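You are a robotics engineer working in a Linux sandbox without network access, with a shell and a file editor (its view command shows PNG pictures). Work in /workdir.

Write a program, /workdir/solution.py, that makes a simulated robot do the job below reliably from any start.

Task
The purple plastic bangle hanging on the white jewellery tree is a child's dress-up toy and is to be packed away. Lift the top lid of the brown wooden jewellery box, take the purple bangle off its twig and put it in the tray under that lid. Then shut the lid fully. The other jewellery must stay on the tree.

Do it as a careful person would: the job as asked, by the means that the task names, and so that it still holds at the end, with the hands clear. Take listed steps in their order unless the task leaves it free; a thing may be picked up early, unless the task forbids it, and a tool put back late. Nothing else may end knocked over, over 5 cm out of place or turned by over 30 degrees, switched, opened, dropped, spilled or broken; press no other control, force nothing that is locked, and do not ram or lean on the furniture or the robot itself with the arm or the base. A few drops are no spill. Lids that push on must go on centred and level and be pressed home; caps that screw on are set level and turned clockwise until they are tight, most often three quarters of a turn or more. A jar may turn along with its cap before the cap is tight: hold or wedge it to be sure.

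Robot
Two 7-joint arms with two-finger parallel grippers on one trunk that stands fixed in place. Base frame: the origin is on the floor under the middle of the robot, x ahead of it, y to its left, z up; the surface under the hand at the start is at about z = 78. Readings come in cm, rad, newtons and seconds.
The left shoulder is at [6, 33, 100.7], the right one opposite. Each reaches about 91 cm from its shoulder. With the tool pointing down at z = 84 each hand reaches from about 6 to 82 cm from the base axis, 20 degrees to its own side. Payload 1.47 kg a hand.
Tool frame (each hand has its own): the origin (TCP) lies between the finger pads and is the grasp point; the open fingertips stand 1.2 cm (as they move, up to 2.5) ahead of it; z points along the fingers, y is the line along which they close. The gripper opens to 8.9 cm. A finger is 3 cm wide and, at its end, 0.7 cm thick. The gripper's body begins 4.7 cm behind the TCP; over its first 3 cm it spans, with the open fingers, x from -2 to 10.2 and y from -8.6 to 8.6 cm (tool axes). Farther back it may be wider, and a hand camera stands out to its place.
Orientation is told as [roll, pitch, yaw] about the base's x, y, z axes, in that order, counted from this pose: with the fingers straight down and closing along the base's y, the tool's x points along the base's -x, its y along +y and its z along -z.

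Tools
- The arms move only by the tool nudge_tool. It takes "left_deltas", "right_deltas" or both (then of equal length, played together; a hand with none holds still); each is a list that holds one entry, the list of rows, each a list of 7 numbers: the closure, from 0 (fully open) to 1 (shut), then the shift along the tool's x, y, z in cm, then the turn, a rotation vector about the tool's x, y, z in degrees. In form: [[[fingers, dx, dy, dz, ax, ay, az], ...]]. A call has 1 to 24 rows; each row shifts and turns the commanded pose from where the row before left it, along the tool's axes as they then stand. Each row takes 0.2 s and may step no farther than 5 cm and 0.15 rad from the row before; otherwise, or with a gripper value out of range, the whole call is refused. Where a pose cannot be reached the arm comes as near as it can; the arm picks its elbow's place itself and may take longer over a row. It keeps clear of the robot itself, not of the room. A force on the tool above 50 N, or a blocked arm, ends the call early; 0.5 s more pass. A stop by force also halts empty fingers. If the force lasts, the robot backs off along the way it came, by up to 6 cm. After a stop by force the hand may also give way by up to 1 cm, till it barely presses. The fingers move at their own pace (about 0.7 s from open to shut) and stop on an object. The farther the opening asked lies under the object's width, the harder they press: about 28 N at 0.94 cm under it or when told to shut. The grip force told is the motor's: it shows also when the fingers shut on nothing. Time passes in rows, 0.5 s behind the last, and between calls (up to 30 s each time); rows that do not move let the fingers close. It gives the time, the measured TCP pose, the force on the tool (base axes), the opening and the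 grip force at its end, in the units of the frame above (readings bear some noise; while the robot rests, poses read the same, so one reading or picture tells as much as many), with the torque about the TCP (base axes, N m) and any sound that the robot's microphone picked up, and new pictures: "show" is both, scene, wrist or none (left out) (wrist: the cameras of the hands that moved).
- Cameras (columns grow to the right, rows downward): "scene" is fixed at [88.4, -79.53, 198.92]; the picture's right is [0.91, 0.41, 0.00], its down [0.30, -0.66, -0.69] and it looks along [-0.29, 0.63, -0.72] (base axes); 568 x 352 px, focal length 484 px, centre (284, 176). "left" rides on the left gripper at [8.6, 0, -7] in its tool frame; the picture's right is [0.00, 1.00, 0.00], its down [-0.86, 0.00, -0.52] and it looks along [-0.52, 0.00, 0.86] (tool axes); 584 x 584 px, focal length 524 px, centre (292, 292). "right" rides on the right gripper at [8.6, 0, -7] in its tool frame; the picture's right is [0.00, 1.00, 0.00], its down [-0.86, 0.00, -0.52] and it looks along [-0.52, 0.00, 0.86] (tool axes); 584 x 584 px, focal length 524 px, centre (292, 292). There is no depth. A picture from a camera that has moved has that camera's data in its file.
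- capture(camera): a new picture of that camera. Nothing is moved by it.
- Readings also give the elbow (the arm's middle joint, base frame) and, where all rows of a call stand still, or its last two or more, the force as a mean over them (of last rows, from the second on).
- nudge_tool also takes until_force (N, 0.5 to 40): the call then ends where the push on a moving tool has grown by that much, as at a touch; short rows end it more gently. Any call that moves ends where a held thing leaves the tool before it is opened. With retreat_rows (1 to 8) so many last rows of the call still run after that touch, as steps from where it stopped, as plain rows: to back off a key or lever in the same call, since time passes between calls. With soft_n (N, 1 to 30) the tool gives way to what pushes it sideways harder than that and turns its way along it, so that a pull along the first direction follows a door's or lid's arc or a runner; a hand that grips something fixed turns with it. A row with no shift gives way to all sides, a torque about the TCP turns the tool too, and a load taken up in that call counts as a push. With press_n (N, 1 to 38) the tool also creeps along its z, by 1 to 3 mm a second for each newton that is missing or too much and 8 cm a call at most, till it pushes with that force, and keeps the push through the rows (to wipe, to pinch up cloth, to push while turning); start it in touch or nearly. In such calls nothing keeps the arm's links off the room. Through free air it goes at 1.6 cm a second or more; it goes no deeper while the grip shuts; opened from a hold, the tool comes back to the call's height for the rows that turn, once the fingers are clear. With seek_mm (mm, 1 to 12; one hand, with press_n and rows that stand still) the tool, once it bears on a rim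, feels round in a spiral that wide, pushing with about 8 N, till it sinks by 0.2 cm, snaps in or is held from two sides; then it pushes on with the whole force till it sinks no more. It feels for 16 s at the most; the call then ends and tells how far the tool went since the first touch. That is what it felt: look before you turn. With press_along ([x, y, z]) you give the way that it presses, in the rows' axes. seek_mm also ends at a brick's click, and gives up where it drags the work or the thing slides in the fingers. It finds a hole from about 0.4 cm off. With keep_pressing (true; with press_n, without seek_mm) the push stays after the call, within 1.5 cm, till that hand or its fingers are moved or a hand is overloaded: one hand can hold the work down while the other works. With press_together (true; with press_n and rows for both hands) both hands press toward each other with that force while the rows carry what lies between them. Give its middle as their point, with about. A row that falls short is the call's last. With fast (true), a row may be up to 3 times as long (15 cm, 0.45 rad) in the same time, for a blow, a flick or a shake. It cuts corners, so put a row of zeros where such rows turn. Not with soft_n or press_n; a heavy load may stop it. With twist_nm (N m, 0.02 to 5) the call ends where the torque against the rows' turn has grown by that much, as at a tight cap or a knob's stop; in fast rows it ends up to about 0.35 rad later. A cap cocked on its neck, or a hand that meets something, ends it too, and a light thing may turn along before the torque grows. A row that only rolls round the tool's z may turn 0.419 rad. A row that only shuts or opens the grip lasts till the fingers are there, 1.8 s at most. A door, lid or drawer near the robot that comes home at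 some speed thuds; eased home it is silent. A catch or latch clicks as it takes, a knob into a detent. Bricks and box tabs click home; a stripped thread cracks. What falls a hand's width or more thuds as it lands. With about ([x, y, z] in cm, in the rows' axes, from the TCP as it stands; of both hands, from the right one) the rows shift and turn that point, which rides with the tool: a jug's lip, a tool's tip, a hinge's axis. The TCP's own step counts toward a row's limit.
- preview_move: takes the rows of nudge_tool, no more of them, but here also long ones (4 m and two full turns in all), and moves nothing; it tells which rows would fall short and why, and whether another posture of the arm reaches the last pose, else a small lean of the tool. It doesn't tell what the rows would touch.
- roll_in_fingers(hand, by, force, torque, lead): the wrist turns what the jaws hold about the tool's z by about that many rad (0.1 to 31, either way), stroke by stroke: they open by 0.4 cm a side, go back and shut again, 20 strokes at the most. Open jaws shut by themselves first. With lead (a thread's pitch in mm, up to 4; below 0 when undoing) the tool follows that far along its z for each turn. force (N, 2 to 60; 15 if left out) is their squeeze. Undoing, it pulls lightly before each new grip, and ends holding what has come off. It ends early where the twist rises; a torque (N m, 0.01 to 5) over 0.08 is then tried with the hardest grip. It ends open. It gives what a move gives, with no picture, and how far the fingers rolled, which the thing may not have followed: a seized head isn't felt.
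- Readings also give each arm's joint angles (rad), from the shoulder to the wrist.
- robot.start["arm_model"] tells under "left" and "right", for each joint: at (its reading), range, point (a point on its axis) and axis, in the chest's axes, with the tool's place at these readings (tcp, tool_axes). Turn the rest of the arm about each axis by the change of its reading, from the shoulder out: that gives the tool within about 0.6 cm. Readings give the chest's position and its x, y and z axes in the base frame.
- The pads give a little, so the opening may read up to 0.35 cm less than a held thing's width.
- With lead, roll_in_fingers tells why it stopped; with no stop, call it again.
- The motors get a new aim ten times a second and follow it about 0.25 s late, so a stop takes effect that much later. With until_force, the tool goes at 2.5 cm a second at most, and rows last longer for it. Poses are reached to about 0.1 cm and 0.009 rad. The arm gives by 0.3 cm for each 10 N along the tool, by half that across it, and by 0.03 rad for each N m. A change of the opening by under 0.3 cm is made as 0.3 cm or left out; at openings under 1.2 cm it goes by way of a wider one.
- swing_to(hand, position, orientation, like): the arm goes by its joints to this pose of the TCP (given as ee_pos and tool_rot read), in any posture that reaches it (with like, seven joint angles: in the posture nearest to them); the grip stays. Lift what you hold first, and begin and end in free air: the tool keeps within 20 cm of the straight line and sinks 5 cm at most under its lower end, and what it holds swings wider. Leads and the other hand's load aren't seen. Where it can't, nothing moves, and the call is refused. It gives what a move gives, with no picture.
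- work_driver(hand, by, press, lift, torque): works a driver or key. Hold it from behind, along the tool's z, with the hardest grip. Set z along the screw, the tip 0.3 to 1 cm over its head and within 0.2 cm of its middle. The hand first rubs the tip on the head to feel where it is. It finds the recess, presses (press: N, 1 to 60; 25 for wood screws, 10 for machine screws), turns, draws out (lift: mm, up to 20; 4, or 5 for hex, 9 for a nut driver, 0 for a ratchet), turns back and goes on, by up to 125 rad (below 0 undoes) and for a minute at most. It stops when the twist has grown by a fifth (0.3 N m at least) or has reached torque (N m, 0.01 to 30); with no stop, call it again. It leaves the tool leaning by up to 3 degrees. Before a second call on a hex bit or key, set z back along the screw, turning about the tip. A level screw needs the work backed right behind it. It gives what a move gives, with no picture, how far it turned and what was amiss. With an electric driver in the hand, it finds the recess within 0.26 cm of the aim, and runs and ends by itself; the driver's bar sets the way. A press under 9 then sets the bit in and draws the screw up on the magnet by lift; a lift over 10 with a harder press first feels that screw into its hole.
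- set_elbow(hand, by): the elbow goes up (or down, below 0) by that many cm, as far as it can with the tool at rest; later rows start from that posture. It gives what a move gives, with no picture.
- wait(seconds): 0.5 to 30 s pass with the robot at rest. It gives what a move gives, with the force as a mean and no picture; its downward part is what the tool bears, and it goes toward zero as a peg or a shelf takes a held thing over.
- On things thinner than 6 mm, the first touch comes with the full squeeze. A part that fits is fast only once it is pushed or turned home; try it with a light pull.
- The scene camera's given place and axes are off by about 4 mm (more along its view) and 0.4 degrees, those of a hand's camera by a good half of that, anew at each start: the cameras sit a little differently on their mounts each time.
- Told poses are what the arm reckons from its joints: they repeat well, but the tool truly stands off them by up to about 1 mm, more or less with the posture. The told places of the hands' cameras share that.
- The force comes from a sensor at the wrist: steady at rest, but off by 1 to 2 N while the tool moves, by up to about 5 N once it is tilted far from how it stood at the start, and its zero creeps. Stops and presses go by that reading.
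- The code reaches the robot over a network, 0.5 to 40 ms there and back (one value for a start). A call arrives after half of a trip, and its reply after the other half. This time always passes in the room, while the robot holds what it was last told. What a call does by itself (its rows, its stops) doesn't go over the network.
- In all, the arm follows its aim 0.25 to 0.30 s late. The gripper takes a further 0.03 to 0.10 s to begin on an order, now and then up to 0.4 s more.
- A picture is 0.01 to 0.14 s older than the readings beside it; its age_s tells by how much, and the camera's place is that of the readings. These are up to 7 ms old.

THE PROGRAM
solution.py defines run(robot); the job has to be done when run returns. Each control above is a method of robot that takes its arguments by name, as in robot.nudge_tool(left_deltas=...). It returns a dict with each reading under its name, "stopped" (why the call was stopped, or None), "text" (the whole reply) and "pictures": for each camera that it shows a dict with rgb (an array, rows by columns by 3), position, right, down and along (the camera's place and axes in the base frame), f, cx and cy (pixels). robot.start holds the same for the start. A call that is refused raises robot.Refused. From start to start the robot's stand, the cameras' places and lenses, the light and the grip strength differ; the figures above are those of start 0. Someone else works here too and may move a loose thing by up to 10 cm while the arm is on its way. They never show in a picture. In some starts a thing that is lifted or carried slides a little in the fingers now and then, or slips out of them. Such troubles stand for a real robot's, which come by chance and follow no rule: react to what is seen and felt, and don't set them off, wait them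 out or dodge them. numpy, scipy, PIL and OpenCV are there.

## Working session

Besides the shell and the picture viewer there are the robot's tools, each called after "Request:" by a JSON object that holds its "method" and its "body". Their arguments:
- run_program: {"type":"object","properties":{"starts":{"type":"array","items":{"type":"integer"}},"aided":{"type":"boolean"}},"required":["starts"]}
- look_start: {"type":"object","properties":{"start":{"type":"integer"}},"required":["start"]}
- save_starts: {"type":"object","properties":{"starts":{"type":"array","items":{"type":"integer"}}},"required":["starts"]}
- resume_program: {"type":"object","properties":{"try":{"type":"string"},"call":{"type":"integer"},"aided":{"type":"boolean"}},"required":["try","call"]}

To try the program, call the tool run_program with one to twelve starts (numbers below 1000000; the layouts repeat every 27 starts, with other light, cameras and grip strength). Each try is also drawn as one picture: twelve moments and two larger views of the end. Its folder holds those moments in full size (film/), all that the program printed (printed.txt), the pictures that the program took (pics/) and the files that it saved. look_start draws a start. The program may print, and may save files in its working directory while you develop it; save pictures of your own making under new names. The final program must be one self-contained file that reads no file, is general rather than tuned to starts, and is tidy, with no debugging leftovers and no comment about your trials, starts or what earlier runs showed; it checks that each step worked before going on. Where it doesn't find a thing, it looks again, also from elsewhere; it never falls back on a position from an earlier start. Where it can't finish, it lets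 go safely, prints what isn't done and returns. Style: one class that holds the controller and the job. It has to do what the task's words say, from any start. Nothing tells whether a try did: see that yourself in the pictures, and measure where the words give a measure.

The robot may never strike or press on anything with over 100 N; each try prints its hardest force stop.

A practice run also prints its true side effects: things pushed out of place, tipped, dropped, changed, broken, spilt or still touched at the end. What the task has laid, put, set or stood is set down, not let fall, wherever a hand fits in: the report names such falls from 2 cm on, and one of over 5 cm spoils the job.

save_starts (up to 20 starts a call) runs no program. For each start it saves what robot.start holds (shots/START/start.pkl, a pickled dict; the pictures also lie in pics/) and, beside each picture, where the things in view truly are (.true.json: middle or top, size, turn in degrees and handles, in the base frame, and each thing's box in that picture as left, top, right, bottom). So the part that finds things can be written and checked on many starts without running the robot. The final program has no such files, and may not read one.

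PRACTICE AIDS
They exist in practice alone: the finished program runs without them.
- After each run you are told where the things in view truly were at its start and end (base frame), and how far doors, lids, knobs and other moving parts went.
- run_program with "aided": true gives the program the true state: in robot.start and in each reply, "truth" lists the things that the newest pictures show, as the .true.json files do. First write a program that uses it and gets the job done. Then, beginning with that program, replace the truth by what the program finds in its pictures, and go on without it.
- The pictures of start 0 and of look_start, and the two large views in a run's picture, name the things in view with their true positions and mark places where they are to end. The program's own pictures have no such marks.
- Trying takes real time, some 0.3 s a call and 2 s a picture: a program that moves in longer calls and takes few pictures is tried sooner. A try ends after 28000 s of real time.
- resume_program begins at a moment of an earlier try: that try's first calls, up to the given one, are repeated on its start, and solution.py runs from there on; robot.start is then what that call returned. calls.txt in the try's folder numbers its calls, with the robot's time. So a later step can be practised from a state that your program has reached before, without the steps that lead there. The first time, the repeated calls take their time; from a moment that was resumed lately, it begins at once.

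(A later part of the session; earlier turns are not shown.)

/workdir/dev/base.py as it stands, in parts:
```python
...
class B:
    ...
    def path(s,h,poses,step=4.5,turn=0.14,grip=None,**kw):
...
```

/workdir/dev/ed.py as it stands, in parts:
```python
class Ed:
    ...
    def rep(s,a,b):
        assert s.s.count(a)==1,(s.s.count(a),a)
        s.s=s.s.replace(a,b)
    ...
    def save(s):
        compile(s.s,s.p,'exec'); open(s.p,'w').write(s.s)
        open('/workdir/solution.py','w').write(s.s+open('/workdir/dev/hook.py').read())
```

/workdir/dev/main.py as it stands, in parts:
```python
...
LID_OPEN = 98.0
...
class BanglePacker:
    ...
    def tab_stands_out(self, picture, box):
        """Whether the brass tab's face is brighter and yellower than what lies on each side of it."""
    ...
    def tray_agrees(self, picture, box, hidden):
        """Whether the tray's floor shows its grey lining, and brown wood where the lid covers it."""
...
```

```bash
cd /workdir && wc -l dev/main.py && sed -n 1,330p dev/main.py
```

```text
903 dev/main.py
"""Packs the purple bangle from the jewellery tree into the top tray of the jewellery box.

The right hand works the lid by its brass tab, the left hand carries the bangle.
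Lengths are in cm and angles in degrees.

A hand pose is (x, y, z, azimuth, tilt), the jaws closing along a level line: azimuth is the
side on which the hand's camera sits, tilt lifts the fingers from straight down toward that side.
A box pose is (x, y, table height, yaw, lid angle).
"""
import itertools

import cv2
import numpy as np
from scipy.optimize import least_squares
from scipy.spatial.transform import Rotation

LEFT, RIGHT = "left", "right"
UP = np.array([0.0, 0.0, 1.0])
TABLE = 78.0

# The gripper, in its tool frame.
WIDEST = 8.88
CAMERA = np.array([8.57, 0.0, -6.98])
CAMERA_AXES = np.array([[0.0, 1.0, 0.0], [-0.856, 0.0, -0.517], [-0.517, 0.0, 0.856]])
SIGHT = np.array([-0.40, 0.0, 0.92])  # a line of sight that passes above the fingers
HAND_PARTS = (((-1.5, 4.4, -2.0), (1.5, 5.4, 1.5)), ((-1.5, -5.4, -2.0), (1.5, -4.4, 1.5)),
              ((-2.0, -7.5, -4.7), (2.0, 7.5, -2.5)), ((-2.0, -8.6, -8.0), (2.0, 8.6, -4.7)),
              ((2.0, -5.0, -12.0), (11.0, 5.0, -4.7)), ((-6.5, -6.0, -28.0), (6.5, 6.0, -8.0)))
HAND_POINTS = np.array([point for part in HAND_PARTS for point in itertools.product(
    *[np.linspace(low, high, int((high - low) / 1.3) + 2) for low, high in zip(*part)])])

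# The box's parts as (low corner, high corner): x runs from the tab to the hinge, z from the table.
BODY = ((-7.5, -12.0, 0.0), (7.5, 12.0, 12.4))
TRAY = ((-6.7, -11.2, 9.4), (6.7, 11.2, 12.4))
LID = ((-7.5, -12.0, 12.4), (7.5, 12.0, 13.4))
TAB = ((-9.12, -1.55, 12.65), (-7.5, 1.55, 13.08))
HINGE = np.array([7.6, 0.0, 12.4])
TAB_GRIP = np.array([-8.25, 0.0, 12.9])
TAB_WIDTH = 3.2
LID_OPEN = 98.0
TILT_SHUT, TILT_OPEN = 35.0, 10.0  # of the hand on the tab, which turns between the fingers as the lid swings

# The bangle: its width in the fingers, half its height, and its three outer and two inner rims (radius, height).
BANGLE_WIDTH, BANGLE_BAND = 7.13, 0.6
BANGLE_RIMS = np.array([(3.60, 0.0), (3.54, 0.58), (3.54, -0.58), (3.40, 0.58), (3.40, -0.58)])


def unit(v):
    return v / np.linalg.norm(v, axis=-1, keepdims=True)


def turn(axis, angle):
    return Rotation.from_euler(axis, angle, degrees=True).as_matrix()


def bearing(v):
    return np.degrees(np.arctan2(v[1], v[0]))


def wrap(angle):
    return (angle + 180.0) % 360.0 - 180.0


def tool_axes(azimuth, tilt):
    return turn("z", azimuth) @ turn("y", -tilt) @ np.diag([1.0, -1.0, -1.0])


def shifted(pose, back=0.0, up=0.0):
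    """The hand pose drawn back along its fingers and raised."""
    return np.r_[pose[:3] - back * tool_axes(*pose[3:])[:, 2] + up * UP, pose[3:]]


def view_pose(target, azimuth, tilt, distance):
    """The hand pose from which its camera sees the target at that distance."""
    return np.r_[target - tool_axes(azimuth, tilt) @ (CAMERA + distance * SIGHT), azimuth, tilt]


def fingertip_lead(gap):
    """How far the fingertips stand ahead of the TCP; they swing on links 5.5 cm long."""
    return np.sqrt(5.5 ** 2 - (gap / 2 - 0.89) ** 2) - 3.0


def hand_points(pose):
    """Points that fill the gripper, its camera and the wrist."""
    return pose[:3] + HAND_POINTS @ tool_axes(*pose[3:]).T


def level_tilt(axis):
    """For a ring held with that axis (tool frame): the usable tilt that levels it best, and what is left."""
    tilt = (np.degrees(np.arctan2(axis[0], -axis[2])) + 60) % 180 - 60
    return np.clip(tilt, 0, 55), abs(tilt - np.clip(tilt, 0, 55))


def box_to_base(points, box):
    return np.asarray(points) @ turn("z", box[3]).T + box[:3]


def base_to_box(points, box):
    return (points - box[:3]) @ turn("z", box[3])


def with_lid(points, angle):
    return HINGE + (points - HINGE) @ turn("y", angle).T


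def cuboid_edges(low, high):
    corners = np.array(list(itertools.product(*zip(low, high))))
    return np.array([(corners[i], corners[i | b]) for i in range(8) for b in (1, 2, 4) if not i & b])


def cuboid_distance(points, low, high):
    outside = np.maximum(np.subtract(low, points), np.subtract(points, high))
    return np.linalg.norm(np.maximum(outside, 0), axis=-1) + np.minimum(outside.max(-1), 0)


def cuboid_crossing(eye, points, low, high):
    """Where the lines from the eye (0) to the points (1) enter and leave a cuboid."""
    way = np.where(np.abs(points - eye) < 1e-9, 1e-9, points - eye)
    a, b = (low - eye) / way, (high - eye) / way
    return np.minimum(a, b).max(-1), np.maximum(a, b).min(-1)


def circle(count):
    angles = np.linspace(0, 2 * np.pi, count, endpoint=False)
    return np.column_stack([np.cos(angles), np.sin(angles), np.zeros(count)])


def project(picture, points):
    way = points - picture["position"]
    scale = picture["f"] / np.maximum(way @ picture["along"], 1e-3)
    return np.stack([picture["cx"] - 0.5 + scale * (way @ picture["right"]),
                     picture["cy"] - 0.5 + scale * (way @ picture["down"])], -1)


def rays(picture, pixels):
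    across = (np.asarray(pixels) + 0.5 - (picture["cx"], picture["cy"])) / picture["f"]
    return unit(picture["along"] + across @ np.array([picture["right"], picture["down"]]))


class BanglePacker:
    """The controller and the job. A step that goes wrong raises RuntimeError and is tried anew."""

    def __init__(self, robot):
        self.robot = robot
        self.reading = robot.start
        self.opening = {LEFT: WIDEST, RIGHT: WIDEST}
        self.mount = {LEFT: None, RIGHT: None}
        self.box = None
        self.twig = None  # the hand pose that took the bangle off the tree
        self.grip = None  # the held bangle's centre and axis in the tool frame
        self.on_tab = False

    # ------------------------------------------------------------------ the job

    def run(self):
        self.find_box_at_start()
        steps = (("open the lid", self.open_lid),
                 ("put the bangle in the tray", self.pack_bangle),
                 ("shut the lid", self.shut_lid))
        for index, (name, step) in enumerate(steps):
            if not self.attempt(name, step, tries=5):
                self.attempt("let go", self.let_go, tries=2)
                print("Not done: " + "; ".join(name for name, _ in steps[index:]) + ".")
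                return
        print("Done: the bangle lies in the tray and the lid is shut.")

    def attempt(self, name, step, tries):
        for _ in range(tries):
            try:
                step()
                return True
            except (RuntimeError, self.robot.Refused) as trouble:
                print(f"Trying to {name}: {trouble}")
        return False

    def open_lid(self):
        """Leaves the lid standing open and the right hand parked where it sees into the tray."""
        self.find_box()
        if not self.lid_stands_open():
            self.grip_tab()
            self.swing_lid(LID_OPEN - 1.5)
            self.release_tab()
            self.find_box()
        if not self.lid_stands_open():
            raise RuntimeError("the lid does not stand open")

    def pack_bangle(self):
        if not self.holds_bangle():
            centre, axis = self.find_bangle()
            if self.in_tray(centre, axis):
                return
            if self.hangs(centre):
                self.take_off_twig(centre, axis)
            else:
                self.pick_up(centre, axis)
        self.lay_in_tray()
        self.rest_left()
        self.open_lid()
        seen = self.see_bangle(RIGHT)
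        if seen is None or not self.in_tray(*seen):
            raise RuntimeError("the bangle is not seen lying in the tray")

    def shut_lid(self):
        self.find_box()
        if not self.lid_is_shut():
            self.grip_tab()
            self.ease_lid_home()
            self.release_tab()
            self.look_at_tab()
            if not self.lid_is_shut():
                raise RuntimeError("the lid is not seen to be shut")
            self.raise_right()

    def let_go(self):
        """Sets down what is held and takes both hands clear."""
        if self.holds_bangle():
            self.rest_left()
            self.set_down([np.r_[self.pose(LEFT)[:2], self.box[2]]])
        self.rest_left()
        self.raise_right()

    # ------------------------------------------------------------------ the lid

    def lid_stands_open(self):
        return self.box[4] > LID_OPEN - 5

    def lid_is_shut(self):
        return self.box[4] < 1.2

    def tab_pose(self, angle):
        """The grip on the tab's side edges with the fingertips' far corners, the lid at that angle."""
        tilt = TILT_SHUT + (TILT_OPEN - TILT_SHUT) * angle / LID_OPEN
        corner = tool_axes(self.box[3], tilt) @ (0.9, 0.0, fingertip_lead(TAB_WIDTH) - 0.15)
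        return np.r_[box_to_base(with_lid(TAB_GRIP, angle), self.box) - corner, self.box[3], tilt]

    def look_at_tab(self):
        view = shifted(self.tab_pose(self.box[4]) + (0, 0, 0, 0, 10), back=5.0, up=7.0)
        self.move(RIGHT, [np.r_[self.pose(RIGHT)[:3], view[3:]], view], gap=TAB_WIDTH + 1.8)
        if not self.see_box():
            raise RuntimeError("the tab is not where it was seen")

    def grip_tab(self):
        self.rest_left()
        for _ in range(4):
            aimed = self.tab_pose(self.box[4])
            self.look_at_tab()
            pose = self.tab_pose(self.box[4])
            if np.linalg.norm(pose[:3] - aimed[:3]) < 0.8:
                break
        else:
            raise RuntimeError("the box does not stay in place")
        self.move(RIGHT, [shifted(pose, back=2.5)], step=2.0)
        self.on_tab = True
        if not self.move(RIGHT, [pose], step=0.4, touch=6.0):
            raise RuntimeError("the fingers met something short of the tab")
        self.set_gap(RIGHT, TAB_WIDTH - 1.0)
        self.check_tab()

    def check_tab(self):
        if abs(self.gap(RIGHT) - TAB_WIDTH) > 0.45:
            raise RuntimeError("the tab is not in the fingers")

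    def lid_arc(self, angle, step):
        count = int(abs(angle - self.box[4]) / step) + 2
        return [self.tab_pose(a) for a in np.linspace(self.box[4], angle, count)[1:]]

    def swing_lid(self, angle):
        """Takes the gripped lid to that angle, in stages, feeling for a jam or a lost grip."""
        stages = int(abs(angle - self.box[4]) / 35) + 2
        for stage in np.linspace(self.box[4], angle, stages)[1:]:
            if not self.move(RIGHT, self.lid_arc(stage, 3.0), touch=18.0):
                self.box[4] = np.interp(self.pose(RIGHT)[4], (TILT_OPEN, TILT_SHUT), (LID_OPEN, 0.0))
                raise RuntimeError("the lid resists")
            self.box[4] = stage
            self.check_tab()

    def ease_lid_home(self):
        self.swing_lid(min(self.box[4], 4.0))
        self.move(RIGHT, self.lid_arc(-2.0, 0.3), touch=6.0)
        self.box[4] = 0.0

    def release_tab(self):
        self.set_gap(RIGHT, TAB_WIDTH + 1.8)
        self.move(RIGHT, [shifted(self.pose(RIGHT), back=6.5)], step=2.0)
        self.on_tab = False

    def raise_right(self):
        """Frees the right hand and takes it up to where it clears even the open lid."""
        if self.on_tab:
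            if abs(self.gap(RIGHT) - TAB_WIDTH) < 0.45 and self.box[4] < 90:
                self.attempt("lower the lid", self.ease_lid_home, tries=1)
            self.release_tab()
        pose = self.pose(RIGHT)
        if pose[2] < TABLE + 35:
            self.move(RIGHT, [np.r_[pose[:2], TABLE + 35, pose[3:]]])

    # ------------------------------------------------------------------ finding the box

    def find_box_at_start(self):
        for hand in (RIGHT, LEFT):
            picture = self.picture(hand, self.robot.start["pictures"].get(hand))
            if self.box is None:
                self.search_box(picture, hand)

    def find_box(self):
        """Takes the right hand to where it sees the box well, and reads the box's pose from there."""
        self.raise_right()
        for _ in range(3):
            if self.box is None:
                self.scan_for_box()
            view = self.box_view()
            if not self.lid_stands_open():
                self.rest_left()
            self.move(RIGHT, [view], gap=WIDEST)
            if not self.see_box():
                self.scan_for_box()
            elif np.abs(self.box_view() - view).max() < 4:
                return
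        raise RuntimeError("the box is not seen clearly")

    def box_view(self):
        """A shut box is viewed from above, an open one from its right, out of the left hand's way."""
        if self.lid_stands_open():
            return view_pose(box_to_base((2.0, 0.0, 18.0), self.box), self.box[3] - 105, -28.0, 42.0)
        return view_pose(box_to_base((0.0, 0.0, 13.0), self.box), self.box[3], 35.0, 37.0)

    def scan_for_box(self):
        self.rest_left()
        for x, y in ((46, -14), (46, 0), (46, -30), (58, -14)):
            self.move(RIGHT, [view_pose(np.array([x, y, TABLE + 13]), 0.0, 42.0, 44.0)], gap=WIDEST)
```

```bash
cd /workdir && cat dev/final.py dev/ed.py && cat dev/mkfault.py | head -120
```

```text
import re
s=open('/workdir/dev/main.py').read()
s=s.replace('''
    def note(self, *what):
        pass
''','')
s=''.join(l for l in s.splitlines(True) if 'self.note(' not in l)
assert 'note' not in s
compile(s,'solution.py','exec'); open('/workdir/solution.py','w').write(s); print(len(s.splitlines()),'lines, widest',max(map(len,s.splitlines())))
class Ed:
    def __init__(s,p='/workdir/dev/main.py'): s.p=p; s.s=open(p).read()
    def rep(s,a,b):
        assert s.s.count(a)==1,(s.s.count(a),a)
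        s.s=s.s.replace(a,b)
    def between(s,a,b,new):
        assert s.s.count(a)==1,(s.s.count(a),a)
        i=s.s.index(a); j=s.s.index(b,i); s.s=s.s[:i]+new+s.s[j:]
    def save(s):
        compile(s.s,s.p,'exec'); open(s.p,'w').write(s.s)
        open('/workdir/solution.py','w').write(s.s+open('/workdir/dev/hook.py').read())
import sys,pickle,numpy as np
table=eval(sys.argv[1]); T={}
for s,f in table.items():
    st=pickle.load(open(f'/workdir/shots/{s}/start.pkl','rb')); T[tuple(float(v) for v in np.round(st['right_ee_pos'],1))]=f
src=open('/workdir/dev/main.py').read()+open('/workdir/dev/hook.py').read()+open('/workdir/dev/fault.py').read().replace('FAULT_TABLE',repr(T))
open('/workdir/solution.py','w').write(src); print(len(T))
```

```bash
cd /workdir && sed -n 330,620p dev/main.py
```

```text
            self.move(RIGHT, [view_pose(np.array([x, y, TABLE + 13]), 0.0, 42.0, 44.0)], gap=WIDEST)
            if self.search_box(self.picture(RIGHT), RIGHT):
                return
        raise RuntimeError("the jewellery box is not to be seen")

    def see_box(self):
        """Corrects the box pose from a new picture of the right hand; tells whether the box was there."""
        picture = self.picture(RIGHT)
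        likely, unlikely = sorted((0.0, LID_OPEN), key=lambda end: abs(end - self.box[4]))
        for searches in ([(self.box[4], 2.0, 4.0, 2.0), (likely, 12.0, 20.0)], [(unlikely, 12.0, 20.0)]):
            if self.adopt_box([fit for lid, *ranges in searches
                               for fit in self.box_fits(picture, RIGHT, np.r_[self.box[:4], lid], *ranges)]):
                return True
        return False

    def search_box(self, picture, hand):
        """Looks for the box anywhere in the picture; tells whether it was there."""
        ray = rays(picture, (picture["cx"], 0.8 * picture["cy"]))
        middle = picture["position"] + ray * (TABLE + 13 - picture["position"][2]) / ray[2]
        return any(self.adopt_box(self.box_fits(picture, hand, np.r_[middle[:2], TABLE, 0.0, lid], 22.0, 40.0))
                   for lid in (0.0, LID_OPEN))

    def adopt_box(self, fits):
        share, box = max(fits, key=lambda fit: fit[0], default=(0.0, None))
        self.note("box", box, share)
        if share > 0.62:
            self.box = box
        return share > 0.62

    def box_fits(self, picture, hand, guess, reach, swing, lid_doubt=0.2):
        """Slides and turns the box's edges over the picture, then fits the best matches closely.

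        Yields the share of the edges found and the box pose, for each fit whose colours are right.
        """
        hidden = self.finger_shadow(picture, self.gap(hand))
        maps = self.edge_maps(picture, hidden, 5)
        edges, on_tab = self.box_edges(picture, guess, 40)
        if len(on_tab) < 10:
            return
        step = 5 * np.linalg.norm(edges(guess).mean((0, 1)) - picture["position"]) / picture["f"]
        line = np.arange(-reach, reach + step, step)
        shifts = np.array(list(itertools.product(line, line, [0.0])))
        matches = []
        for yaw in np.arange(-swing, swing + 1e-6, 5.5 * step):
            box = guess + (0, 0, 0, yaw, 0)
            scores = self.edge_scores(picture, maps, edges(box), np.where(on_tab, 2.0, 1.0), shifts)
            matches.append((scores.max(), box + np.r_[shifts[scores.argmax()], 0, 0]))
        doubt = np.array([1.0, 1.0, 0.3, 6.0, lid_doubt])
        for _, box in sorted(matches, key=lambda match: -match[0])[:3]:
            edges, on_tab = self.box_edges(picture, box, 22)
            if len(on_tab) < 25:
                continue
            box, found, visible = self.fit_edges(picture, edges, box, doubt, hidden)
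            possible = found.sum() >= 25 and -1.0 < box[4] < LID_OPEN + 2
            if possible and (box[4] > 45 or self.tab_stands_out(picture, box)) and self.tray_agrees(picture, box, hidden):
                yield found.sum() / visible.sum(), box

    def tab_stands_out(self, picture, box):
        """Whether the brass tab's face is brighter and yellower than what lies on each side of it."""
        face = np.array(list(itertools.product(np.linspace(-8.9, -7.9, 3), np.linspace(-1.1, 1.1, 5), [TAB_GRIP[2]])))
        patches = with_lid(np.array([face + (0, side * TAB_WIDTH, 0) for side in (0, -1, 1)]), box[4])
        pixels = np.float32(project(picture, box_to_base(patches, box)))
        tones = cv2.remap(self.tones(picture), pixels, None, cv2.INTER_LINEAR, borderMode=cv2.BORDER_REPLICATE)
        tab, *sides = tones.mean(1) @ (0.0, 1.5, -1.0)
        self.note("tab", tab - max(sides))
        return tab - max(sides) > 0.15

    def tray_agrees(self, picture, box, hidden):
        """Whether the tray's floor shows its grey lining, and brown wood where the lid covers it."""
        floor = np.array(list(itertools.product(np.linspace(-6, 6, 9), np.linspace(-10, 10, 15), [TRAY[0][2]])))
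        eye = base_to_box(picture["position"], box)
        enter, leave = cuboid_crossing(with_lid(eye, -box[4]), with_lid(floor, -box[4]), *LID)
        covered = (enter < leave) & (enter < 1)
        behind_wall = cuboid_crossing(eye, floor, *TRAY)[0] > cuboid_crossing(eye, floor, *BODY)[0] + 1e-4
        pixels = np.round(project(picture, box_to_base(floor, box))).astype(int)
        column, row = np.clip(pixels, 0, np.array(hidden.shape[::-1]) - 1).T
        telling = (pixels[:, 0] == column) & (pixels[:, 1] == row) & ~hidden[row, column] & (covered | ~behind_wall)
        red, _, blue = self.tones(picture)[row, column].T
        self.note("colours", telling.sum(), ((red - blue > 0.22) == covered)[telling].mean())
        return ((red - blue > 0.22) == covered)[telling].sum() > 0.6 * telling.sum()

    def box_edges(self, picture, box, length):
        """The pieces of the box's edges that the camera can see, as a function of the box pose."""
        lid = np.vstack([cuboid_edges(*LID), cuboid_edges(*TAB)])
        if box[4] < 6:
            lid = lid[(lid[:, :, 2] > HINGE[2]).all(1)]
        rim = [edge for edge in cuboid_edges(*BODY) if (edge[:, 2] > 0).all()]
        pieces = np.vstack([lid, rim, cuboid_edges(*TRAY)])
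        on_lid = np.arange(len(pieces)) < len(lid)

        def placed(pose):
            return box_to_base(np.where(on_lid[:, None, None], with_lid(pieces, pose[4]), pieces), pose)

        on_tab = on_lid & (np.abs(pieces[:, 0, 1]) < 2)
        index, pieces = self.cut_edges(pieces, project(picture, placed(box)), length)
        on_lid, on_tab = on_lid[index], on_tab[index]
        eye, middles = base_to_box(picture["position"], box), base_to_box(placed(box).mean(1), box)
        visible = np.linalg.norm(np.diff(project(picture, placed(box)), axis=1)[:, 0], axis=1) > 6
        for part in (LID, TAB):
            enter, leave = cuboid_crossing(with_lid(eye, -box[4]), with_lid(middles, -box[4]), *part)
            visible &= (leave < enter + 1e-4) | (enter > 0.999)
        enter, leave = cuboid_crossing(eye, middles, *BODY)
        tray_enter, tray_leave = cuboid_crossing(eye, middles, *TRAY)
        through_tray = (tray_enter < enter + 1e-4) & (tray_leave > 0.999)
        visible &= (leave < enter + 1e-4) | (enter > 0.999) | through_tray
        pieces, on_lid = pieces[visible], on_lid[visible]
        return placed, on_tab[visible]

    # ------------------------------------------------------------------ the bangle

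    def holds_bangle(self):
        return self.opening[LEFT] < BANGLE_WIDTH and self.gap(LEFT) > BANGLE_WIDTH - 0.55

    def check_bangle(self):
        if not self.holds_bangle():
            raise RuntimeError("the bangle is not in the fingers")

    def in_tray(self, centre, axis):
        x, y, z = base_to_box(centre, self.box)
        return abs(x) < 4.2 and abs(y) < 8.7 and abs(z - TRAY[0][2] - BANGLE_BAND) < 1.0 and abs(axis[2]) > 0.96

    def hangs(self, centre):
        x, y, z = base_to_box(centre, self.box)
        return z > 20 or (z > 8 and (abs(x) > 12 or abs(y) > 16))

    def find_bangle(self):
        """Looks toward the tree, and then over the table, till the bangle is seen."""
        self.rest_left()
        self.set_gap(LEFT, WIDEST)
        tree = [(50, 28, 112, -20, 92), (48, 34, 112, 15, 92), (48, 20, 116, -45, 92), (50, 28, 118, -20, 110)]
        table = [(40, 24, 114, -20, 35), (50, 24, 114, -20, 62), (40, 4, 116, -25, 38), (48, 8, 117, -30, 66),
                 (42, 44, 114, 20, 50), (34, 34, 114, -60, 15)]
        if self.twig is not None:
            seen = self.see_bangle(RIGHT)
            if seen is not None:
                return seen
        for view in tree + table if self.twig is None else table[:2] + tree[:1] + table[2:] + tree[1:]:
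            self.move(LEFT, [view])
            seen = self.see_bangle(LEFT)
            if seen is not None:
                return seen
        raise RuntimeError("the purple bangle is not to be seen")

    def take_off_twig(self, centre, axis):
        """Grips the ring across its width, lifts it clear of the twig and draws it off along it."""
        def grip_pose():
            inward = axis * np.sign(axis @ (centre - self.shoulder(LEFT)))
            return shifted(np.r_[centre, bearing(inward), 90.0], back=0.8)

        pose = self.pose(LEFT)
        self.move(LEFT, [np.r_[pose[:2], max(pose[2], 112), grip_pose()[3], 80.0]])
        for back in (15.0, 7.0, 7.0, 7.0):
            aimed = centre
            self.move(LEFT, [shifted(grip_pose(), back=back)], step=3.0)
            seen = self.see_bangle(LEFT)
            if seen is None or not self.hangs(seen[0]):
                raise RuntimeError("the bangle does not hang where it was seen")
            centre, axis = seen
            if back < 10 and np.linalg.norm(centre - aimed) < 0.6:
                break
        else:
            raise RuntimeError("the bangle does not hang still")
        pose = grip_pose()
        self.twig = pose
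        if not self.move(LEFT, [pose], step=0.5, touch=4.0):
            raise RuntimeError("the fingers met something short of the bangle")
        self.close_on_bangle(centre, axis)
        way_off = [shifted(pose, back=0.6, up=1.5), shifted(pose, back=2.0, up=2.3), shifted(pose, back=6.0, up=2.3)]
        if not self.move(LEFT, way_off, step=0.5, touch=4.0):
            self.check_bangle()
            self.move(LEFT, [way_off[0], shifted(pose, up=0.2)], step=0.5)
            self.set_gap(LEFT, WIDEST)
            raise RuntimeError("the bangle caught on the tree")
        self.move(LEFT, [shifted(pose, back=14.0, up=1.0)], step=2.5)
        self.check_bangle()

    def pick_up(self, centre, axis):
        """Takes a fallen bangle across its width, with the fingertips just above what it lies on."""
        def grip_pose(azimuth, tilt):
            at = (-max(1.4 * np.sin(np.radians(tilt)) - 0.3, 0), 0, fingertip_lead(BANGLE_WIDTH) - 0.45)
            return np.r_[centre - tool_axes(azimuth, tilt) @ at, azimuth, tilt]

        def drawback(azimuth, tilt):
            held = axis @ tool_axes(azimuth, tilt)
            return 60 * max(abs(held[1]) - 0.12, 0) + (tilt + level_tilt(held)[1]) / 10 + abs(wrap(azimuth + 90)) / 90

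        for _ in range(4):
            aimed = centre
            choices = [(grip_pose(*way), shifted(grip_pose(*way), back=8.0), drawback(*way))
                       for way in itertools.product(range(-180, 180, 10), (0, 15, 30, 45, 60))]
            pose, entry = self.choose(choices)
            self.travel(entry)
            seen = self.see_bangle(LEFT)
            if seen is None or self.hangs(seen[0]):
                raise RuntimeError("the bangle does not lie where it was seen")
            centre, axis = seen
            if np.linalg.norm(centre - aimed) < 0.7 and abs(axis @ tool_axes(*pose[3:])[:, 1]) < 0.35:
                break
        else:
            raise RuntimeError("the bangle does not lie still")
        pose = grip_pose(*pose[3:])
        self.move(LEFT, [shifted(pose, up=3.0)], step=2.0)
        self.move(LEFT, [shifted(pose, up=-1.2)], step=0.25, touch=3.0)
        if self.pose(LEFT)[2] > pose[2] + 0.3:
            raise RuntimeError("the fingers met something short of the bangle")
        advance = (fingertip_lead(BANGLE_WIDTH) - fingertip_lead(WIDEST)) * np.cos(np.radians(pose[4]))
        self.move(LEFT, [shifted(self.pose(LEFT), up=advance)])
        self.close_on_bangle(centre, axis)
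        self.move(LEFT, [shifted(pose, up=3.0), entry], step=1.5)
        self.check_bangle()

    def close_on_bangle(self, centre, axis):
        self.set_gap(LEFT, BANGLE_WIDTH - 1.1)
        self.check_bangle()
        self.grip = self.in_tool(centre, axis)

    def in_tool(self, centre, axis):
        return (centre - self.pose(LEFT)[:3]) @ self.axes(LEFT), axis @ self.axes(LEFT)

    def choose(self, choices):
        """Of (pose, entry pose, drawback) for the left hand, the best one that has room and is in reach."""
        best, best_cost = None, np.inf
        for pose, entry, cost in sorted(choices, key=lambda choice: choice[2]):
            cost += 5 * max(self.overreach(LEFT, pose), self.overreach(LEFT, entry))
            if cost < best_cost and abs(wrap(pose[3] - bearing(pose[:3] - self.shoulder(LEFT)))) < 155:
                room = min(self.room_round(hand_points(way)) for way in (pose, shifted(pose, up=4.0), entry))
                cost += 10 * max(1.5 - room, 0)
                if room > 0.3 and cost < best_cost:
                    best, best_cost = (pose, entry), cost
        if best is None:
            raise RuntimeError("the hand has no room there")
        return best

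    def room_round(self, points):
        """The least distance of the points from the box's walls, its lid and the tree's side."""
        local = base_to_box(points, self.box)
        hollow = cuboid_distance(local, (*TRAY[0][:2], 0.0), (*TRAY[1][:2], 100.0))
        room = min(np.maximum(cuboid_distance(local, *BODY), -hollow)[local[:, 2] > 0].min(initial=99),
                   cuboid_distance(with_lid(local, -self.box[4]), *LID).min())
        if self.twig is not None:
            before_tree = (self.twig[:3] - points) @ tool_axes(*self.twig[3:])[:, 2]
            before_tree[points[:, 2] < self.twig[2] - 8] += 7.0  # the twig stands out from the rest of the tree
            room = min(room, before_tree[points[:, 2] > TABLE + 9].min(initial=99))
        return room

    def lay_in_tray(self):
        """Brings the bangle beside the box, makes sure how the box stands, and sets it down inside."""
        for _ in range(3):
            beside = np.r_[box_to_base((-2.0, 25.0, 21.0), self.box), -140.0, 0.0]
            self.travel(beside)
            self.check_bangle()
            aimed = self.box[:2]
            self.open_lid()
            if np.linalg.norm(self.box[:2] - aimed) < 2:
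                return self.set_down([box_to_base((-0.8, y, TRAY[0][2]), self.box) for y in range(6)])
        raise RuntimeError("the box does not stay in place")

    def set_down(self, spots):
        """Lowers the held bangle onto the first handy spot till the hand feels it, lets go and rises."""
        seen = self.see_bangle(LEFT)
        if seen is not None and np.linalg.norm(self.in_tool(*seen)[0]) < 4:
            self.grip = self.in_tool(*seen)
        offset, axis = self.grip
        tilt, slant = level_tilt(axis)
        down = -tool_axes(0.0, tilt)[2]
        lowest = max(down @ (-1.3, 0, fingertip_lead(BANGLE_WIDTH)),
                     down @ offset + BANGLE_BAND + BANGLE_WIDTH / 2 * np.sin(np.radians(slant)))
        choices = []
        for (rank, spot), twist in itertools.product(enumerate(spots), range(-180, 180, 15)):
            azimuth = self.box[3] + 180 + twist
            pose = np.r_[(spot - tool_axes(azimuth, tilt) @ offset)[:2], spot[2] + lowest, azimuth, tilt]
            choices.append((pose, shifted(pose, up=9.0), rank / 5 + abs(twist) / 90))
        pose, entry = self.choose(choices)
        self.travel(entry)
        self.move(LEFT, [shifted(pose, up=5.5)], step=2.5)
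        self.move(LEFT, [shifted(pose, up=1.2)], step=0.5, touch=8.0)
        self.check_bangle()
        self.move(LEFT, [shifted(pose, up=-0.9)], step=0.15, touch=3.0)
        if not -0.8 < self.pose(LEFT)[2] - pose[2] < 1.5:
            self.move(LEFT, [entry], step=2.5)
            raise RuntimeError("the hand did not feel the surface at its height")
        self.set_gap(LEFT, BANGLE_WIDTH + 1.3)
        self.move(LEFT, [shifted(pose, up=2.5)], step=0.8)
        self.move(LEFT, [entry], step=2.5)

    def travel(self, goal):
        """Takes the left hand to the goal by the first of a few ways that clears box and tree."""
        start, goal = self.pose(LEFT), goal.copy()
        start[3], goal[3] = self.unwound(LEFT, start), self.unwound(LEFT, goal)
        side = np.r_[box_to_base((-4.0, 32.0, 25.0), self.box), goal[3:]]
```

```bash
cd /workdir && sed -n 620,903p dev/main.py
```

```text
        def lifted(pose, height):
            return np.r_[pose[:2], max(pose[2], TABLE + height), pose[3:]]

        def room(way):
            poses = np.vstack([np.linspace(a, b, 10) for a, b in zip([start] + way, way)])
            return min(3.0, *(self.room_round(hand_points(pose)) for pose in poses))

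        ways = [[goal], [np.r_[start[:3], goal[3:]], goal], [side, goal],
                [lifted(start, 22), side, lifted(goal, 22), goal], [lifted(start, 36), lifted(goal, 36), goal]]
        rooms = np.array([room(way) for way in ways])
        self.move(LEFT, ways[np.argmax(rooms > rooms.max() - 0.3)], step=3.5)

    def rest_left(self):
        """Takes the left hand back from the tree or up from the table, out of the right hand's way."""
        pose = self.pose(LEFT)
        if self.opening[LEFT] < BANGLE_WIDTH and not self.holds_bangle():
            self.set_gap(LEFT, WIDEST)
        if self.twig is not None and np.linalg.norm(pose[:3] - self.twig[:3]) < 10:
            self.move(LEFT, [shifted(pose, back=12.0)], step=2.0)
        elif pose[2] < TABLE + 17:
            self.move(LEFT, [shifted(pose, up=4.0), shifted(pose, back=5.0, up=4.0)], step=2.0)
        rest = np.array([42.0, 27.0, 112.0, -110.0, 0.0])
        if self.box is None:
            self.move(LEFT, [rest])
        elif np.abs(self.pose(LEFT) - rest).max() > 2:
            self.travel(rest)

    def see_bangle(self, hand):
        """The bangle's centre and axis from a new picture, or None."""
        return self.locate_bangle(self.picture(hand))

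    @staticmethod
    def purple_patches(picture):
        """The largest purple patches, by a mild and by a strict measure, as cameras differ in colour cast."""
        colour = cv2.GaussianBlur(picture["rgb"].astype(np.float32), (0, 0), 1.0)
        purple = (np.minimum(colour[..., 0], colour[..., 2]) - colour[..., 1]) / (colour.max(2) + 25)
        # A thin ring takes on some of the brown behind it.
        purple -= 0.4 * np.minimum(cv2.morphologyEx(purple, cv2.MORPH_OPEN, np.ones((7, 7))), 0)
        for level in (0.06, 0.12):
            joined = cv2.dilate(np.uint8(purple > level), np.ones((9, 9)))
            _, labels, stats, _ = cv2.connectedComponentsWithStats(joined)
            for label in 1 + np.argsort(-stats[1:, cv2.CC_STAT_AREA])[:4]:
                blob = labels == label
                mask = blob & (purple > max(level - 0.01, 0.45 * np.percentile(purple[blob & (purple > level)], 80)))
                if max(stats[label, 2:4]) >= 45 and mask.sum() >= 80:
                    yield mask

    def locate_bangle(self, picture):
        best, best_match = None, 0.0
        for mask in self.purple_patches(picture):
            # From afar both slants look alike; then the ring more likely lies flat.
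            fits = [self.fit_ring(picture, mask, side) for side in (1, -1)]
            _, centre, axis, match = min(fits, key=lambda fit: fit[0] * (1 - 0.4 * fit[2][2] ** 4))
            way = centre - picture["position"]
            mere_streak = np.linalg.norm(way) > 25 and abs(axis @ unit(way)) < 0.2
            in_reach = centre[2] > TABLE - 4 and np.linalg.norm(centre - self.shoulder(LEFT)) < 95
            if match > best_match and in_reach and not mere_streak:
                best, best_match = (centre, axis), match
            if best_match > 0.8:
                break
        self.note("ring", best, best_match)
        return best if best_match > 0.4 else None

    @staticmethod
    def fit_ring(picture, mask, side):
        """Fits the bangle's outline to purple pixels, starting from a slant to the one or the other side.

        Gives the misfit, the centre, the axis and how much of ring and pixels agree (0 to 1).
        """
        outline = mask & (cv2.erode(np.uint8(mask), np.ones((3, 3))) == 0)
        body, outline = [np.argwhere(m)[np.linspace(0, m.sum() - 1, 300).astype(int), ::-1] for m in (mask, outline)]
        middle, sides, angle = cv2.minAreaRect(np.float32(body))
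        size, ray = max(sides), rays(picture, middle)
        long_way = unit(rays(picture, middle + turn("z", angle)[:2, int(sides[0] < sides[1])]) - ray)
        slant = side * (np.degrees(np.arccos(min(sides) / size)) + 10)
        frame = np.column_stack([long_way, np.cross(ray, long_way), ray]) @ turn("x", slant)
        rims = BANGLE_RIMS[:, :1, None] * circle(72) + BANGLE_RIMS[:, 1:, None] * UP
        ways = circle(120)[:, :2].T

        def axes_of(x):
            return frame @ turn("xy", x[3:5])

        def rim_pixels(x):
            return project(picture, x[:3] + rims @ axes_of(x).T)

        def outside(x, pixels):
            """How far pixels lie outside the ring's image: beyond its outer rims or within both inner ones."""
            extents, pixels = (rim_pixels(x) @ ways).max(1), pixels @ ways
            return np.maximum((pixels - extents[:3].max(0)).max(1), (extents[3:].min(0) - pixels).min(1)) - x[5]

        x = np.r_[picture["position"] + ray * BANGLE_WIDTH * picture["f"] / size / (ray @ picture["along"]), 0, 0, -1]
        for slack in (size / 15, size / 80):
            fit = least_squares(outside, x, args=(outline,), loss="cauchy", f_scale=slack, max_nfev=25,
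                                x_scale=[1, 1, 1, 10, 10, 3], bounds=([-np.inf] * 5 + [-3], [np.inf] * 5 + [1]))
            x = fit.x
        line = np.float32(rim_pixels(x).mean(0))[None]
        covered = cv2.remap(cv2.dilate(np.float32(mask), np.ones((3, 3))), line, None, cv2.INTER_NEAREST).mean()
        match = covered * np.mean(outside(x, body) < 2.5) * np.mean(np.abs(fit.fun) < 1.5 + size / 100)
        return fit.cost, x[:3], axes_of(x)[:, 2], match

    # ------------------------------------------------------------------ pictures and edges

    def picture(self, hand, picture=None):
        """A picture of a hand's camera, its place corrected for how it sits on its mount."""
        picture = dict(picture or self.robot.capture(camera=hand)["pictures"][hand])
        axes = np.array([picture["right"], picture["down"], picture["along"]]).T @ CAMERA_AXES
        if self.mount[hand] is None and self.gap(hand) > WIDEST - 0.2:
            self.mount[hand] = self.mount_offset(picture, axes)
        if self.mount[hand] is not None:
            picture["position"] = picture["position"] + axes @ self.mount[hand]
        return picture

    def mount_offset(self, picture, axes):
        """How far the camera sits off its told place, from where it sees the open fingers."""
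        y = WIDEST / 2
        edges = np.array([[(-1.1, y, 1.15), (1.0, y, 1.15)], [(-1.42, y, 0.8), (-1.42, y, -0.9)],
                          [(1.58, y + 0.7, 0.8), (1.58, y + 0.7, 0.2)], [(1.58, y + 0.2, 1.0), (1.58, y + 0.6, 1.0)]])
        edges = picture["position"] + (np.vstack([edges, edges * (1, -1, 1)]) - CAMERA) @ axes.T
        _, pieces = self.cut_edges(edges, project(picture, edges), 12)
        line = np.arange(-0.77, 0.78, 0.07)
        offsets = np.array(list(itertools.product(line, line, line)))
        nothing = np.zeros(picture["rgb"].shape[:2], bool)
        scores = self.edge_scores(picture, self.edge_maps(picture, nothing, 3), pieces,
                                  np.ones(len(pieces)), -offsets @ axes.T)
        offset, found, visible = self.fit_edges(picture, lambda offset: pieces - axes @ offset,
                                                offsets[scores.argmax()], np.full(3, 0.5), nothing)
        self.note("mount", offset, found.sum() / visible.sum())
        return offset if found.sum() > 0.7 * visible.sum() else None

    @staticmethod
    def finger_shadow(picture, gap):
        """The pixels that the fingers may hide."""
        row, column = np.indices(picture["rgb"].shape[:2])
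        below = row - picture["cy"]
        free = (gap / 2 - 0.4) * picture["f"] / 13.5 - 0.1 * np.maximum(below - 190, 0)
        return (below > 0.08 * picture["f"]) & (np.abs(column - picture["cx"]) > free)

    @staticmethod
    def tones(picture):
        return cv2.GaussianBlur(np.log(picture["rgb"].astype(np.float32) + 15), (0, 0), 0.8)

    @staticmethod
    def cut_edges(edges, pixels, length):
        """Cuts edges into pieces about that many pixels long; gives each piece's edge and the pieces."""
        counts = np.clip(np.round(np.linalg.norm(pixels[:, 1] - pixels[:, 0], axis=1) / length), 1, 30).astype(int)
        index = np.repeat(np.arange(len(edges)), counts)
        spans = np.vstack([(np.arange(count)[:, None] + (0.1, 0.9)) / count for count in counts])
        return index, edges[index, :1] + spans[..., None] * np.diff(edges[index], axis=1)

    def edge_maps(self, picture, hidden, slack):
        """For twelve directions, how much of an edge runs that way near each pixel."""
        tones = self.tones(picture)
        along_x, along_y = [cv2.Sobel(tones, cv2.CV_32F, *order, scale=0.25) for order in ((1, 0), (0, 1))]
        maps = []
        for angle in np.arange(12) * np.pi / 12:
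            way = np.float32([np.cos(angle), np.sin(angle)])
            stroke = np.zeros((11, 11), np.float32)
            cv2.line(stroke, *[tuple(np.round(5 + end * way).astype(int).tolist()) for end in (-5, 5)], 1)
            edge = cv2.filter2D(along_y * way[0] - along_x * way[1], -1, stroke / stroke.sum())
            edge = np.linalg.norm(edge, axis=2)
            edge = cv2.blur(cv2.dilate(edge / (edge + 0.06), np.ones((slack, slack))), (3, 3))
            edge -= 0.6 * cv2.blur(edge, (61, 61))
            edge[hidden] = edge.mean()
            maps.append(np.pad(edge, 1, constant_values=edge.mean()))
        return np.array(maps)

    @staticmethod
    def edge_scores(picture, maps, pieces, weights, shifts):
        """How well the edge pieces match the picture when they are moved by each of the shifts."""
        way = np.diff(project(picture, pieces), axis=1)[:, 0]
        direction = np.round(np.arctan2(way[:, 1], way[:, 0]) * 12 / np.pi).astype(int) % 12
        axes = np.array([picture["right"], picture["down"], picture["along"]]).T
        points = np.float32((pieces.mean(1) - picture["position"]) @ axes) + np.float32(shifts @ axes)[:, None]
        scale = np.float32(picture["f"]) / np.maximum(points[..., 2], 1)
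        column = np.clip(points[..., 0] * scale + picture["cx"] + 1, 0, maps.shape[2] - 1).astype(np.int32)
        row = np.clip(points[..., 1] * scale + picture["cy"] + 1, 0, maps.shape[1] - 1).astype(np.int32)
        return maps[direction, row, column] @ weights / weights.sum()

    def fit_edges(self, picture, model, guess, doubt, hidden):
        """Adjusts the guess till model(guess), a list of edge pieces, lies on the picture's edges.

        Gives the result, which pieces found their edge, and which were in view.
        """
        tones = self.tones(picture)
        limit = np.array(tones.shape[1::-1]) - 1
        x = guess
        for window in (6.0, 4.0, 2.5):
            ends = project(picture, model(x))
            middles, way = ends.mean(1), ends[:, 1] - ends[:, 0]
            normals = unit(way[:, ::-1] * (-1, 1))
            column, row = np.clip(middles, 0, limit).astype(int).T
            visible = ((ends > 2) & (ends < limit - 2)).all((1, 2)) & ~hidden[row, column]
            offsets = np.arange(-window - 1, window + 1.01, 0.5)
            samples = (middles[:, None, None] + offsets[:, None, None] * normals[:, None, None]
                       + np.linspace(-0.5, 0.5, 9)[:, None] * way[:, None, None])
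            profiles = cv2.remap(tones, np.float32(samples.reshape(len(ends), -1, 2)), None, cv2.INTER_LINEAR,
                                 borderMode=cv2.BORDER_REPLICATE).reshape(len(ends), -1, 9, 3).mean(2)
            slopes, offsets = np.linalg.norm(profiles[:, 4:] - profiles[:, :-4], axis=2), offsets[2:-2]
            peaks = np.argmax(slopes * np.exp(-0.5 * (offsets / window) ** 2), 1)
            inner = np.clip(peaks, 1, len(offsets) - 2)
            before, peak, after = [slopes[np.arange(len(ends)), inner + k] for k in (-1, 0, 1)]
            usable = visible & (peaks == inner) & (peak > 0.03)
            fine = np.clip(0.25 * (before - after) / np.minimum(before - 2 * peak + after, -1e-6), -0.5, 0.5)
            targets = middles + (offsets[inner] + fine)[:, None] * normals
            weights = usable * np.sqrt(np.minimum(peak / 0.15, 1))

            def errors(x):
                return np.sum((project(picture, model(x)).mean(1) - targets) * normals, 1)

            x = least_squares(lambda x: np.r_[weights * errors(x), (x - guess) / doubt], x, x_scale=doubt,
                              bounds=(guess - 3 * doubt, guess + 3 * doubt),
                              loss="cauchy", f_scale=window / 3, max_nfev=15).x
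        return x, usable & (np.abs(errors(x)) < 1.5), visible

    # ------------------------------------------------------------------ moving

    def gap(self, hand):
        return self.reading[hand + "_finger_gap"]

    def shoulder(self, hand):
        return np.add(self.robot.start["chest position"], self.robot.start["arm_model"][hand]["point"][0])

    def axes(self, hand):
        return Rotation.from_euler("xyz", self.reading[hand + "_tool_rot"]).as_matrix() @ np.diag([-1.0, 1.0, -1.0])

    def pose(self, hand):
        axes = self.axes(hand)
        return np.r_[self.reading[hand + "_ee_pos"], wrap(bearing(axes[:, 1]) + 90),
                     np.degrees(np.arctan2(axes[2, 0], -axes[2, 2]))]

    def overreach(self, hand, pose):
        """By how much the pose lies beyond the arm's easy reach."""
        wrist = shifted(pose, back=24.7)[:3] - self.shoulder(hand)
        bend = np.linalg.norm(np.cross(unit(wrist), tool_axes(*pose[3:])[:, 2]))
        return max(np.linalg.norm(wrist) - 7.6 * bend - 61.0, 0.0)

    def unwound(self, hand, pose):
        """The pose's azimuth, counted so that the wrist never rolls through the end of its range."""
        outward = bearing(pose[:3] - self.shoulder(hand))
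        return outward + wrap(pose[3] - outward)

    def move(self, hand, poses, step=4.0, gap=None, touch=None):
        """Goes through the poses, step cm a row. With touch (N), tells whether nothing was met."""
        if gap is not None:
            self.opening[hand] = gap
        closure = 1 - self.opening[hand] / WIDEST
        here, axes, rows = self.pose(hand), self.axes(hand), []
        here[3] = self.unwound(hand, here)
        for pose in poses:
            goal = np.r_[pose[:3], self.unwound(hand, np.asarray(pose)), pose[4]]
            count = int(max(np.linalg.norm(goal[:3] - here[:3]) / step, np.linalg.norm(goal[3:] - here[3:]) / 7)) + 1
            for there in np.linspace(here, goal, count + 1)[1:]:
                new_axes = tool_axes(*there[3:])
                twist = Rotation.from_matrix(axes.T @ new_axes).as_rotvec(degrees=True)
                parts = int(np.linalg.norm(twist) / 8.4) + 1
                for _ in range(parts):
                    rows.append(np.r_[closure, (there[:3] - here[:3]) @ axes / parts, twist / parts].tolist())
                    axes = axes @ Rotation.from_rotvec(twist / parts, degrees=True).as_matrix()
                here = there
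        options = {} if touch is None else {"until_force": touch}
        for first in range(0, len(rows), 24):
            self.reading = self.robot.nudge_tool(**{hand + "_deltas": [rows[first:first + 24]]}, **options)
            self.note("move", hand, here)
            if self.reading["stopped"]:
                if touch is not None:
                    return False
                raise RuntimeError(f"the {hand} hand was stopped: {self.reading['stopped']}")
        if np.linalg.norm(self.pose(hand)[:3] - here[:3]) > 1.5:
            raise RuntimeError(f"the {hand} hand does not reach {np.round(here[:3])}")
        return True

    def set_gap(self, hand, gap):
        self.opening[hand] = gap
        row = [1 - gap / WIDEST, 0, 0, 0, 0, 0, 0]
        self.reading = self.robot.nudge_tool(**{hand + "_deltas": [[row, row]]})
        self.note("grip", hand, gap)

    def note(self, *what):
        pass


def run(robot):
    BanglePacker(robot).run()
```

```bash
cd /workdir/dev && cat > /tmp/e.py <<'E'
import sys; sys.path.insert(0,'/workdir/dev')
from ed import Ed
e=Ed()
e.rep('''            possible = found.sum() >= 25 and -1.0 < box[4] < LID_OPEN + 2
            if possible and (box[4] > 45 or self.tab_stands_out(picture, box)) and self.tray_agrees(picture, box, hidden):
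                yield found.sum() / visible.sum(), box
''','''            if found.sum() < 25 or not -1.0 < box[4] < LID_OPEN + 2:
                continue
            if (box[4] > 45 or self.tab_stands_out(picture, box)) and self.tray_agrees(picture, box, hidden):
                yield found.sum() / visible.sum(), box
''')
e.save()
E
python3 /tmp/e.py; cd /workdir; python3 dev/final.py; python3 dev/mkfault.py "{6:('drop',(7.0,2.0),'twig')}"; cat dev/fault.py | head -80
```

```text
894 lines, widest 118
1

# ---- fault injection (development only)
_FAULTS = FAULT_TABLE
_orig_run = BanglePacker.run
def _run(self):
    key = tuple(np.round(self.robot.start["right_ee_pos"], 1))
    self.fault = _FAULTS.get(key)
    _log(0, "fault", key, self.fault)
    _orig_run(self)
BanglePacker.run = _run
_orig_lay = BanglePacker.lay_in_tray
def _lay(self):
    f = self.fault
    if f and f[0] == "drop":
        self.fault = None
        p = self.pose(LEFT)
        goal = np.array(f[1], float)
        if f[2] == "twig": goal = shifted(self.twig, back=goal[0], up=goal[1]); self.move(LEFT, [goal])
        elif f[2] == "box": goal[:3] = box_to_base(goal[:3], self.box); self.travel(goal)
        else: self.travel(goal)
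        self.set_gap(LEFT, WIDEST); self.opening[LEFT] = WIDEST
        self.reading = self.robot.wait(seconds=0.5)
        raise RuntimeError("INJECTED drop")
    _orig_lay(self)
BanglePacker.lay_in_tray = _lay
_orig_open = BanglePacker.open_lid
def _open(self):
    f = self.fault
    if f and f[0] == "drag":
        self.fault = None
        self.find_box(); self.grip_tab(); old = self.box.copy()
        self.box = old + np.array([f[1], f[2], 0, f[3], 0])
        self.move(RIGHT, [self.tab_pose(0.0)], step=0.5); self.release_tab(); self.raise_right()
        self.box = old
    _orig_open(self)
BanglePacker.open_lid = _open
_orig_check = BanglePacker.check_tab
def _check(self):
    f = self.fault
    if f and f[0] == "tab":
        self.n = getattr(self, "n", 0) + 1
        if self.n in f[1]: self.set_gap(RIGHT, 5.0)
    _orig_check(self)
BanglePacker.check_tab = _check
_orig_see = BanglePacker.locate_bangle
def _see(self, p):
    f = self.fault; r = _orig_see(self, p)
    if f and f[0] == "blind":
        self.n = getattr(self, "n", 0) + 1
        if self.n <= 10: return None
    return r
BanglePacker.locate_bangle = _see
_orig_search = BanglePacker.search_box
def _search(self, p, h):
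    f = self.fault; r = _orig_search(self, p, h)
    if f and f[0] == "blind":
        self.m = getattr(self, "m", 0) + 1
        if self.m <= 6: return None
    return r
BanglePacker.search_box = _search
_lay2 = BanglePacker.lay_in_tray
def _lay3(self):
    f = self.fault
    if f and f[0] == "giveup": raise RuntimeError("INJECTED")
    if f and f[0] == "stale": self.box = self.box + np.array([f[1], f[2], 0, 0, 0]); self.fault = None
    _lay2(self)
BanglePacker.lay_in_tray = _lay3
```

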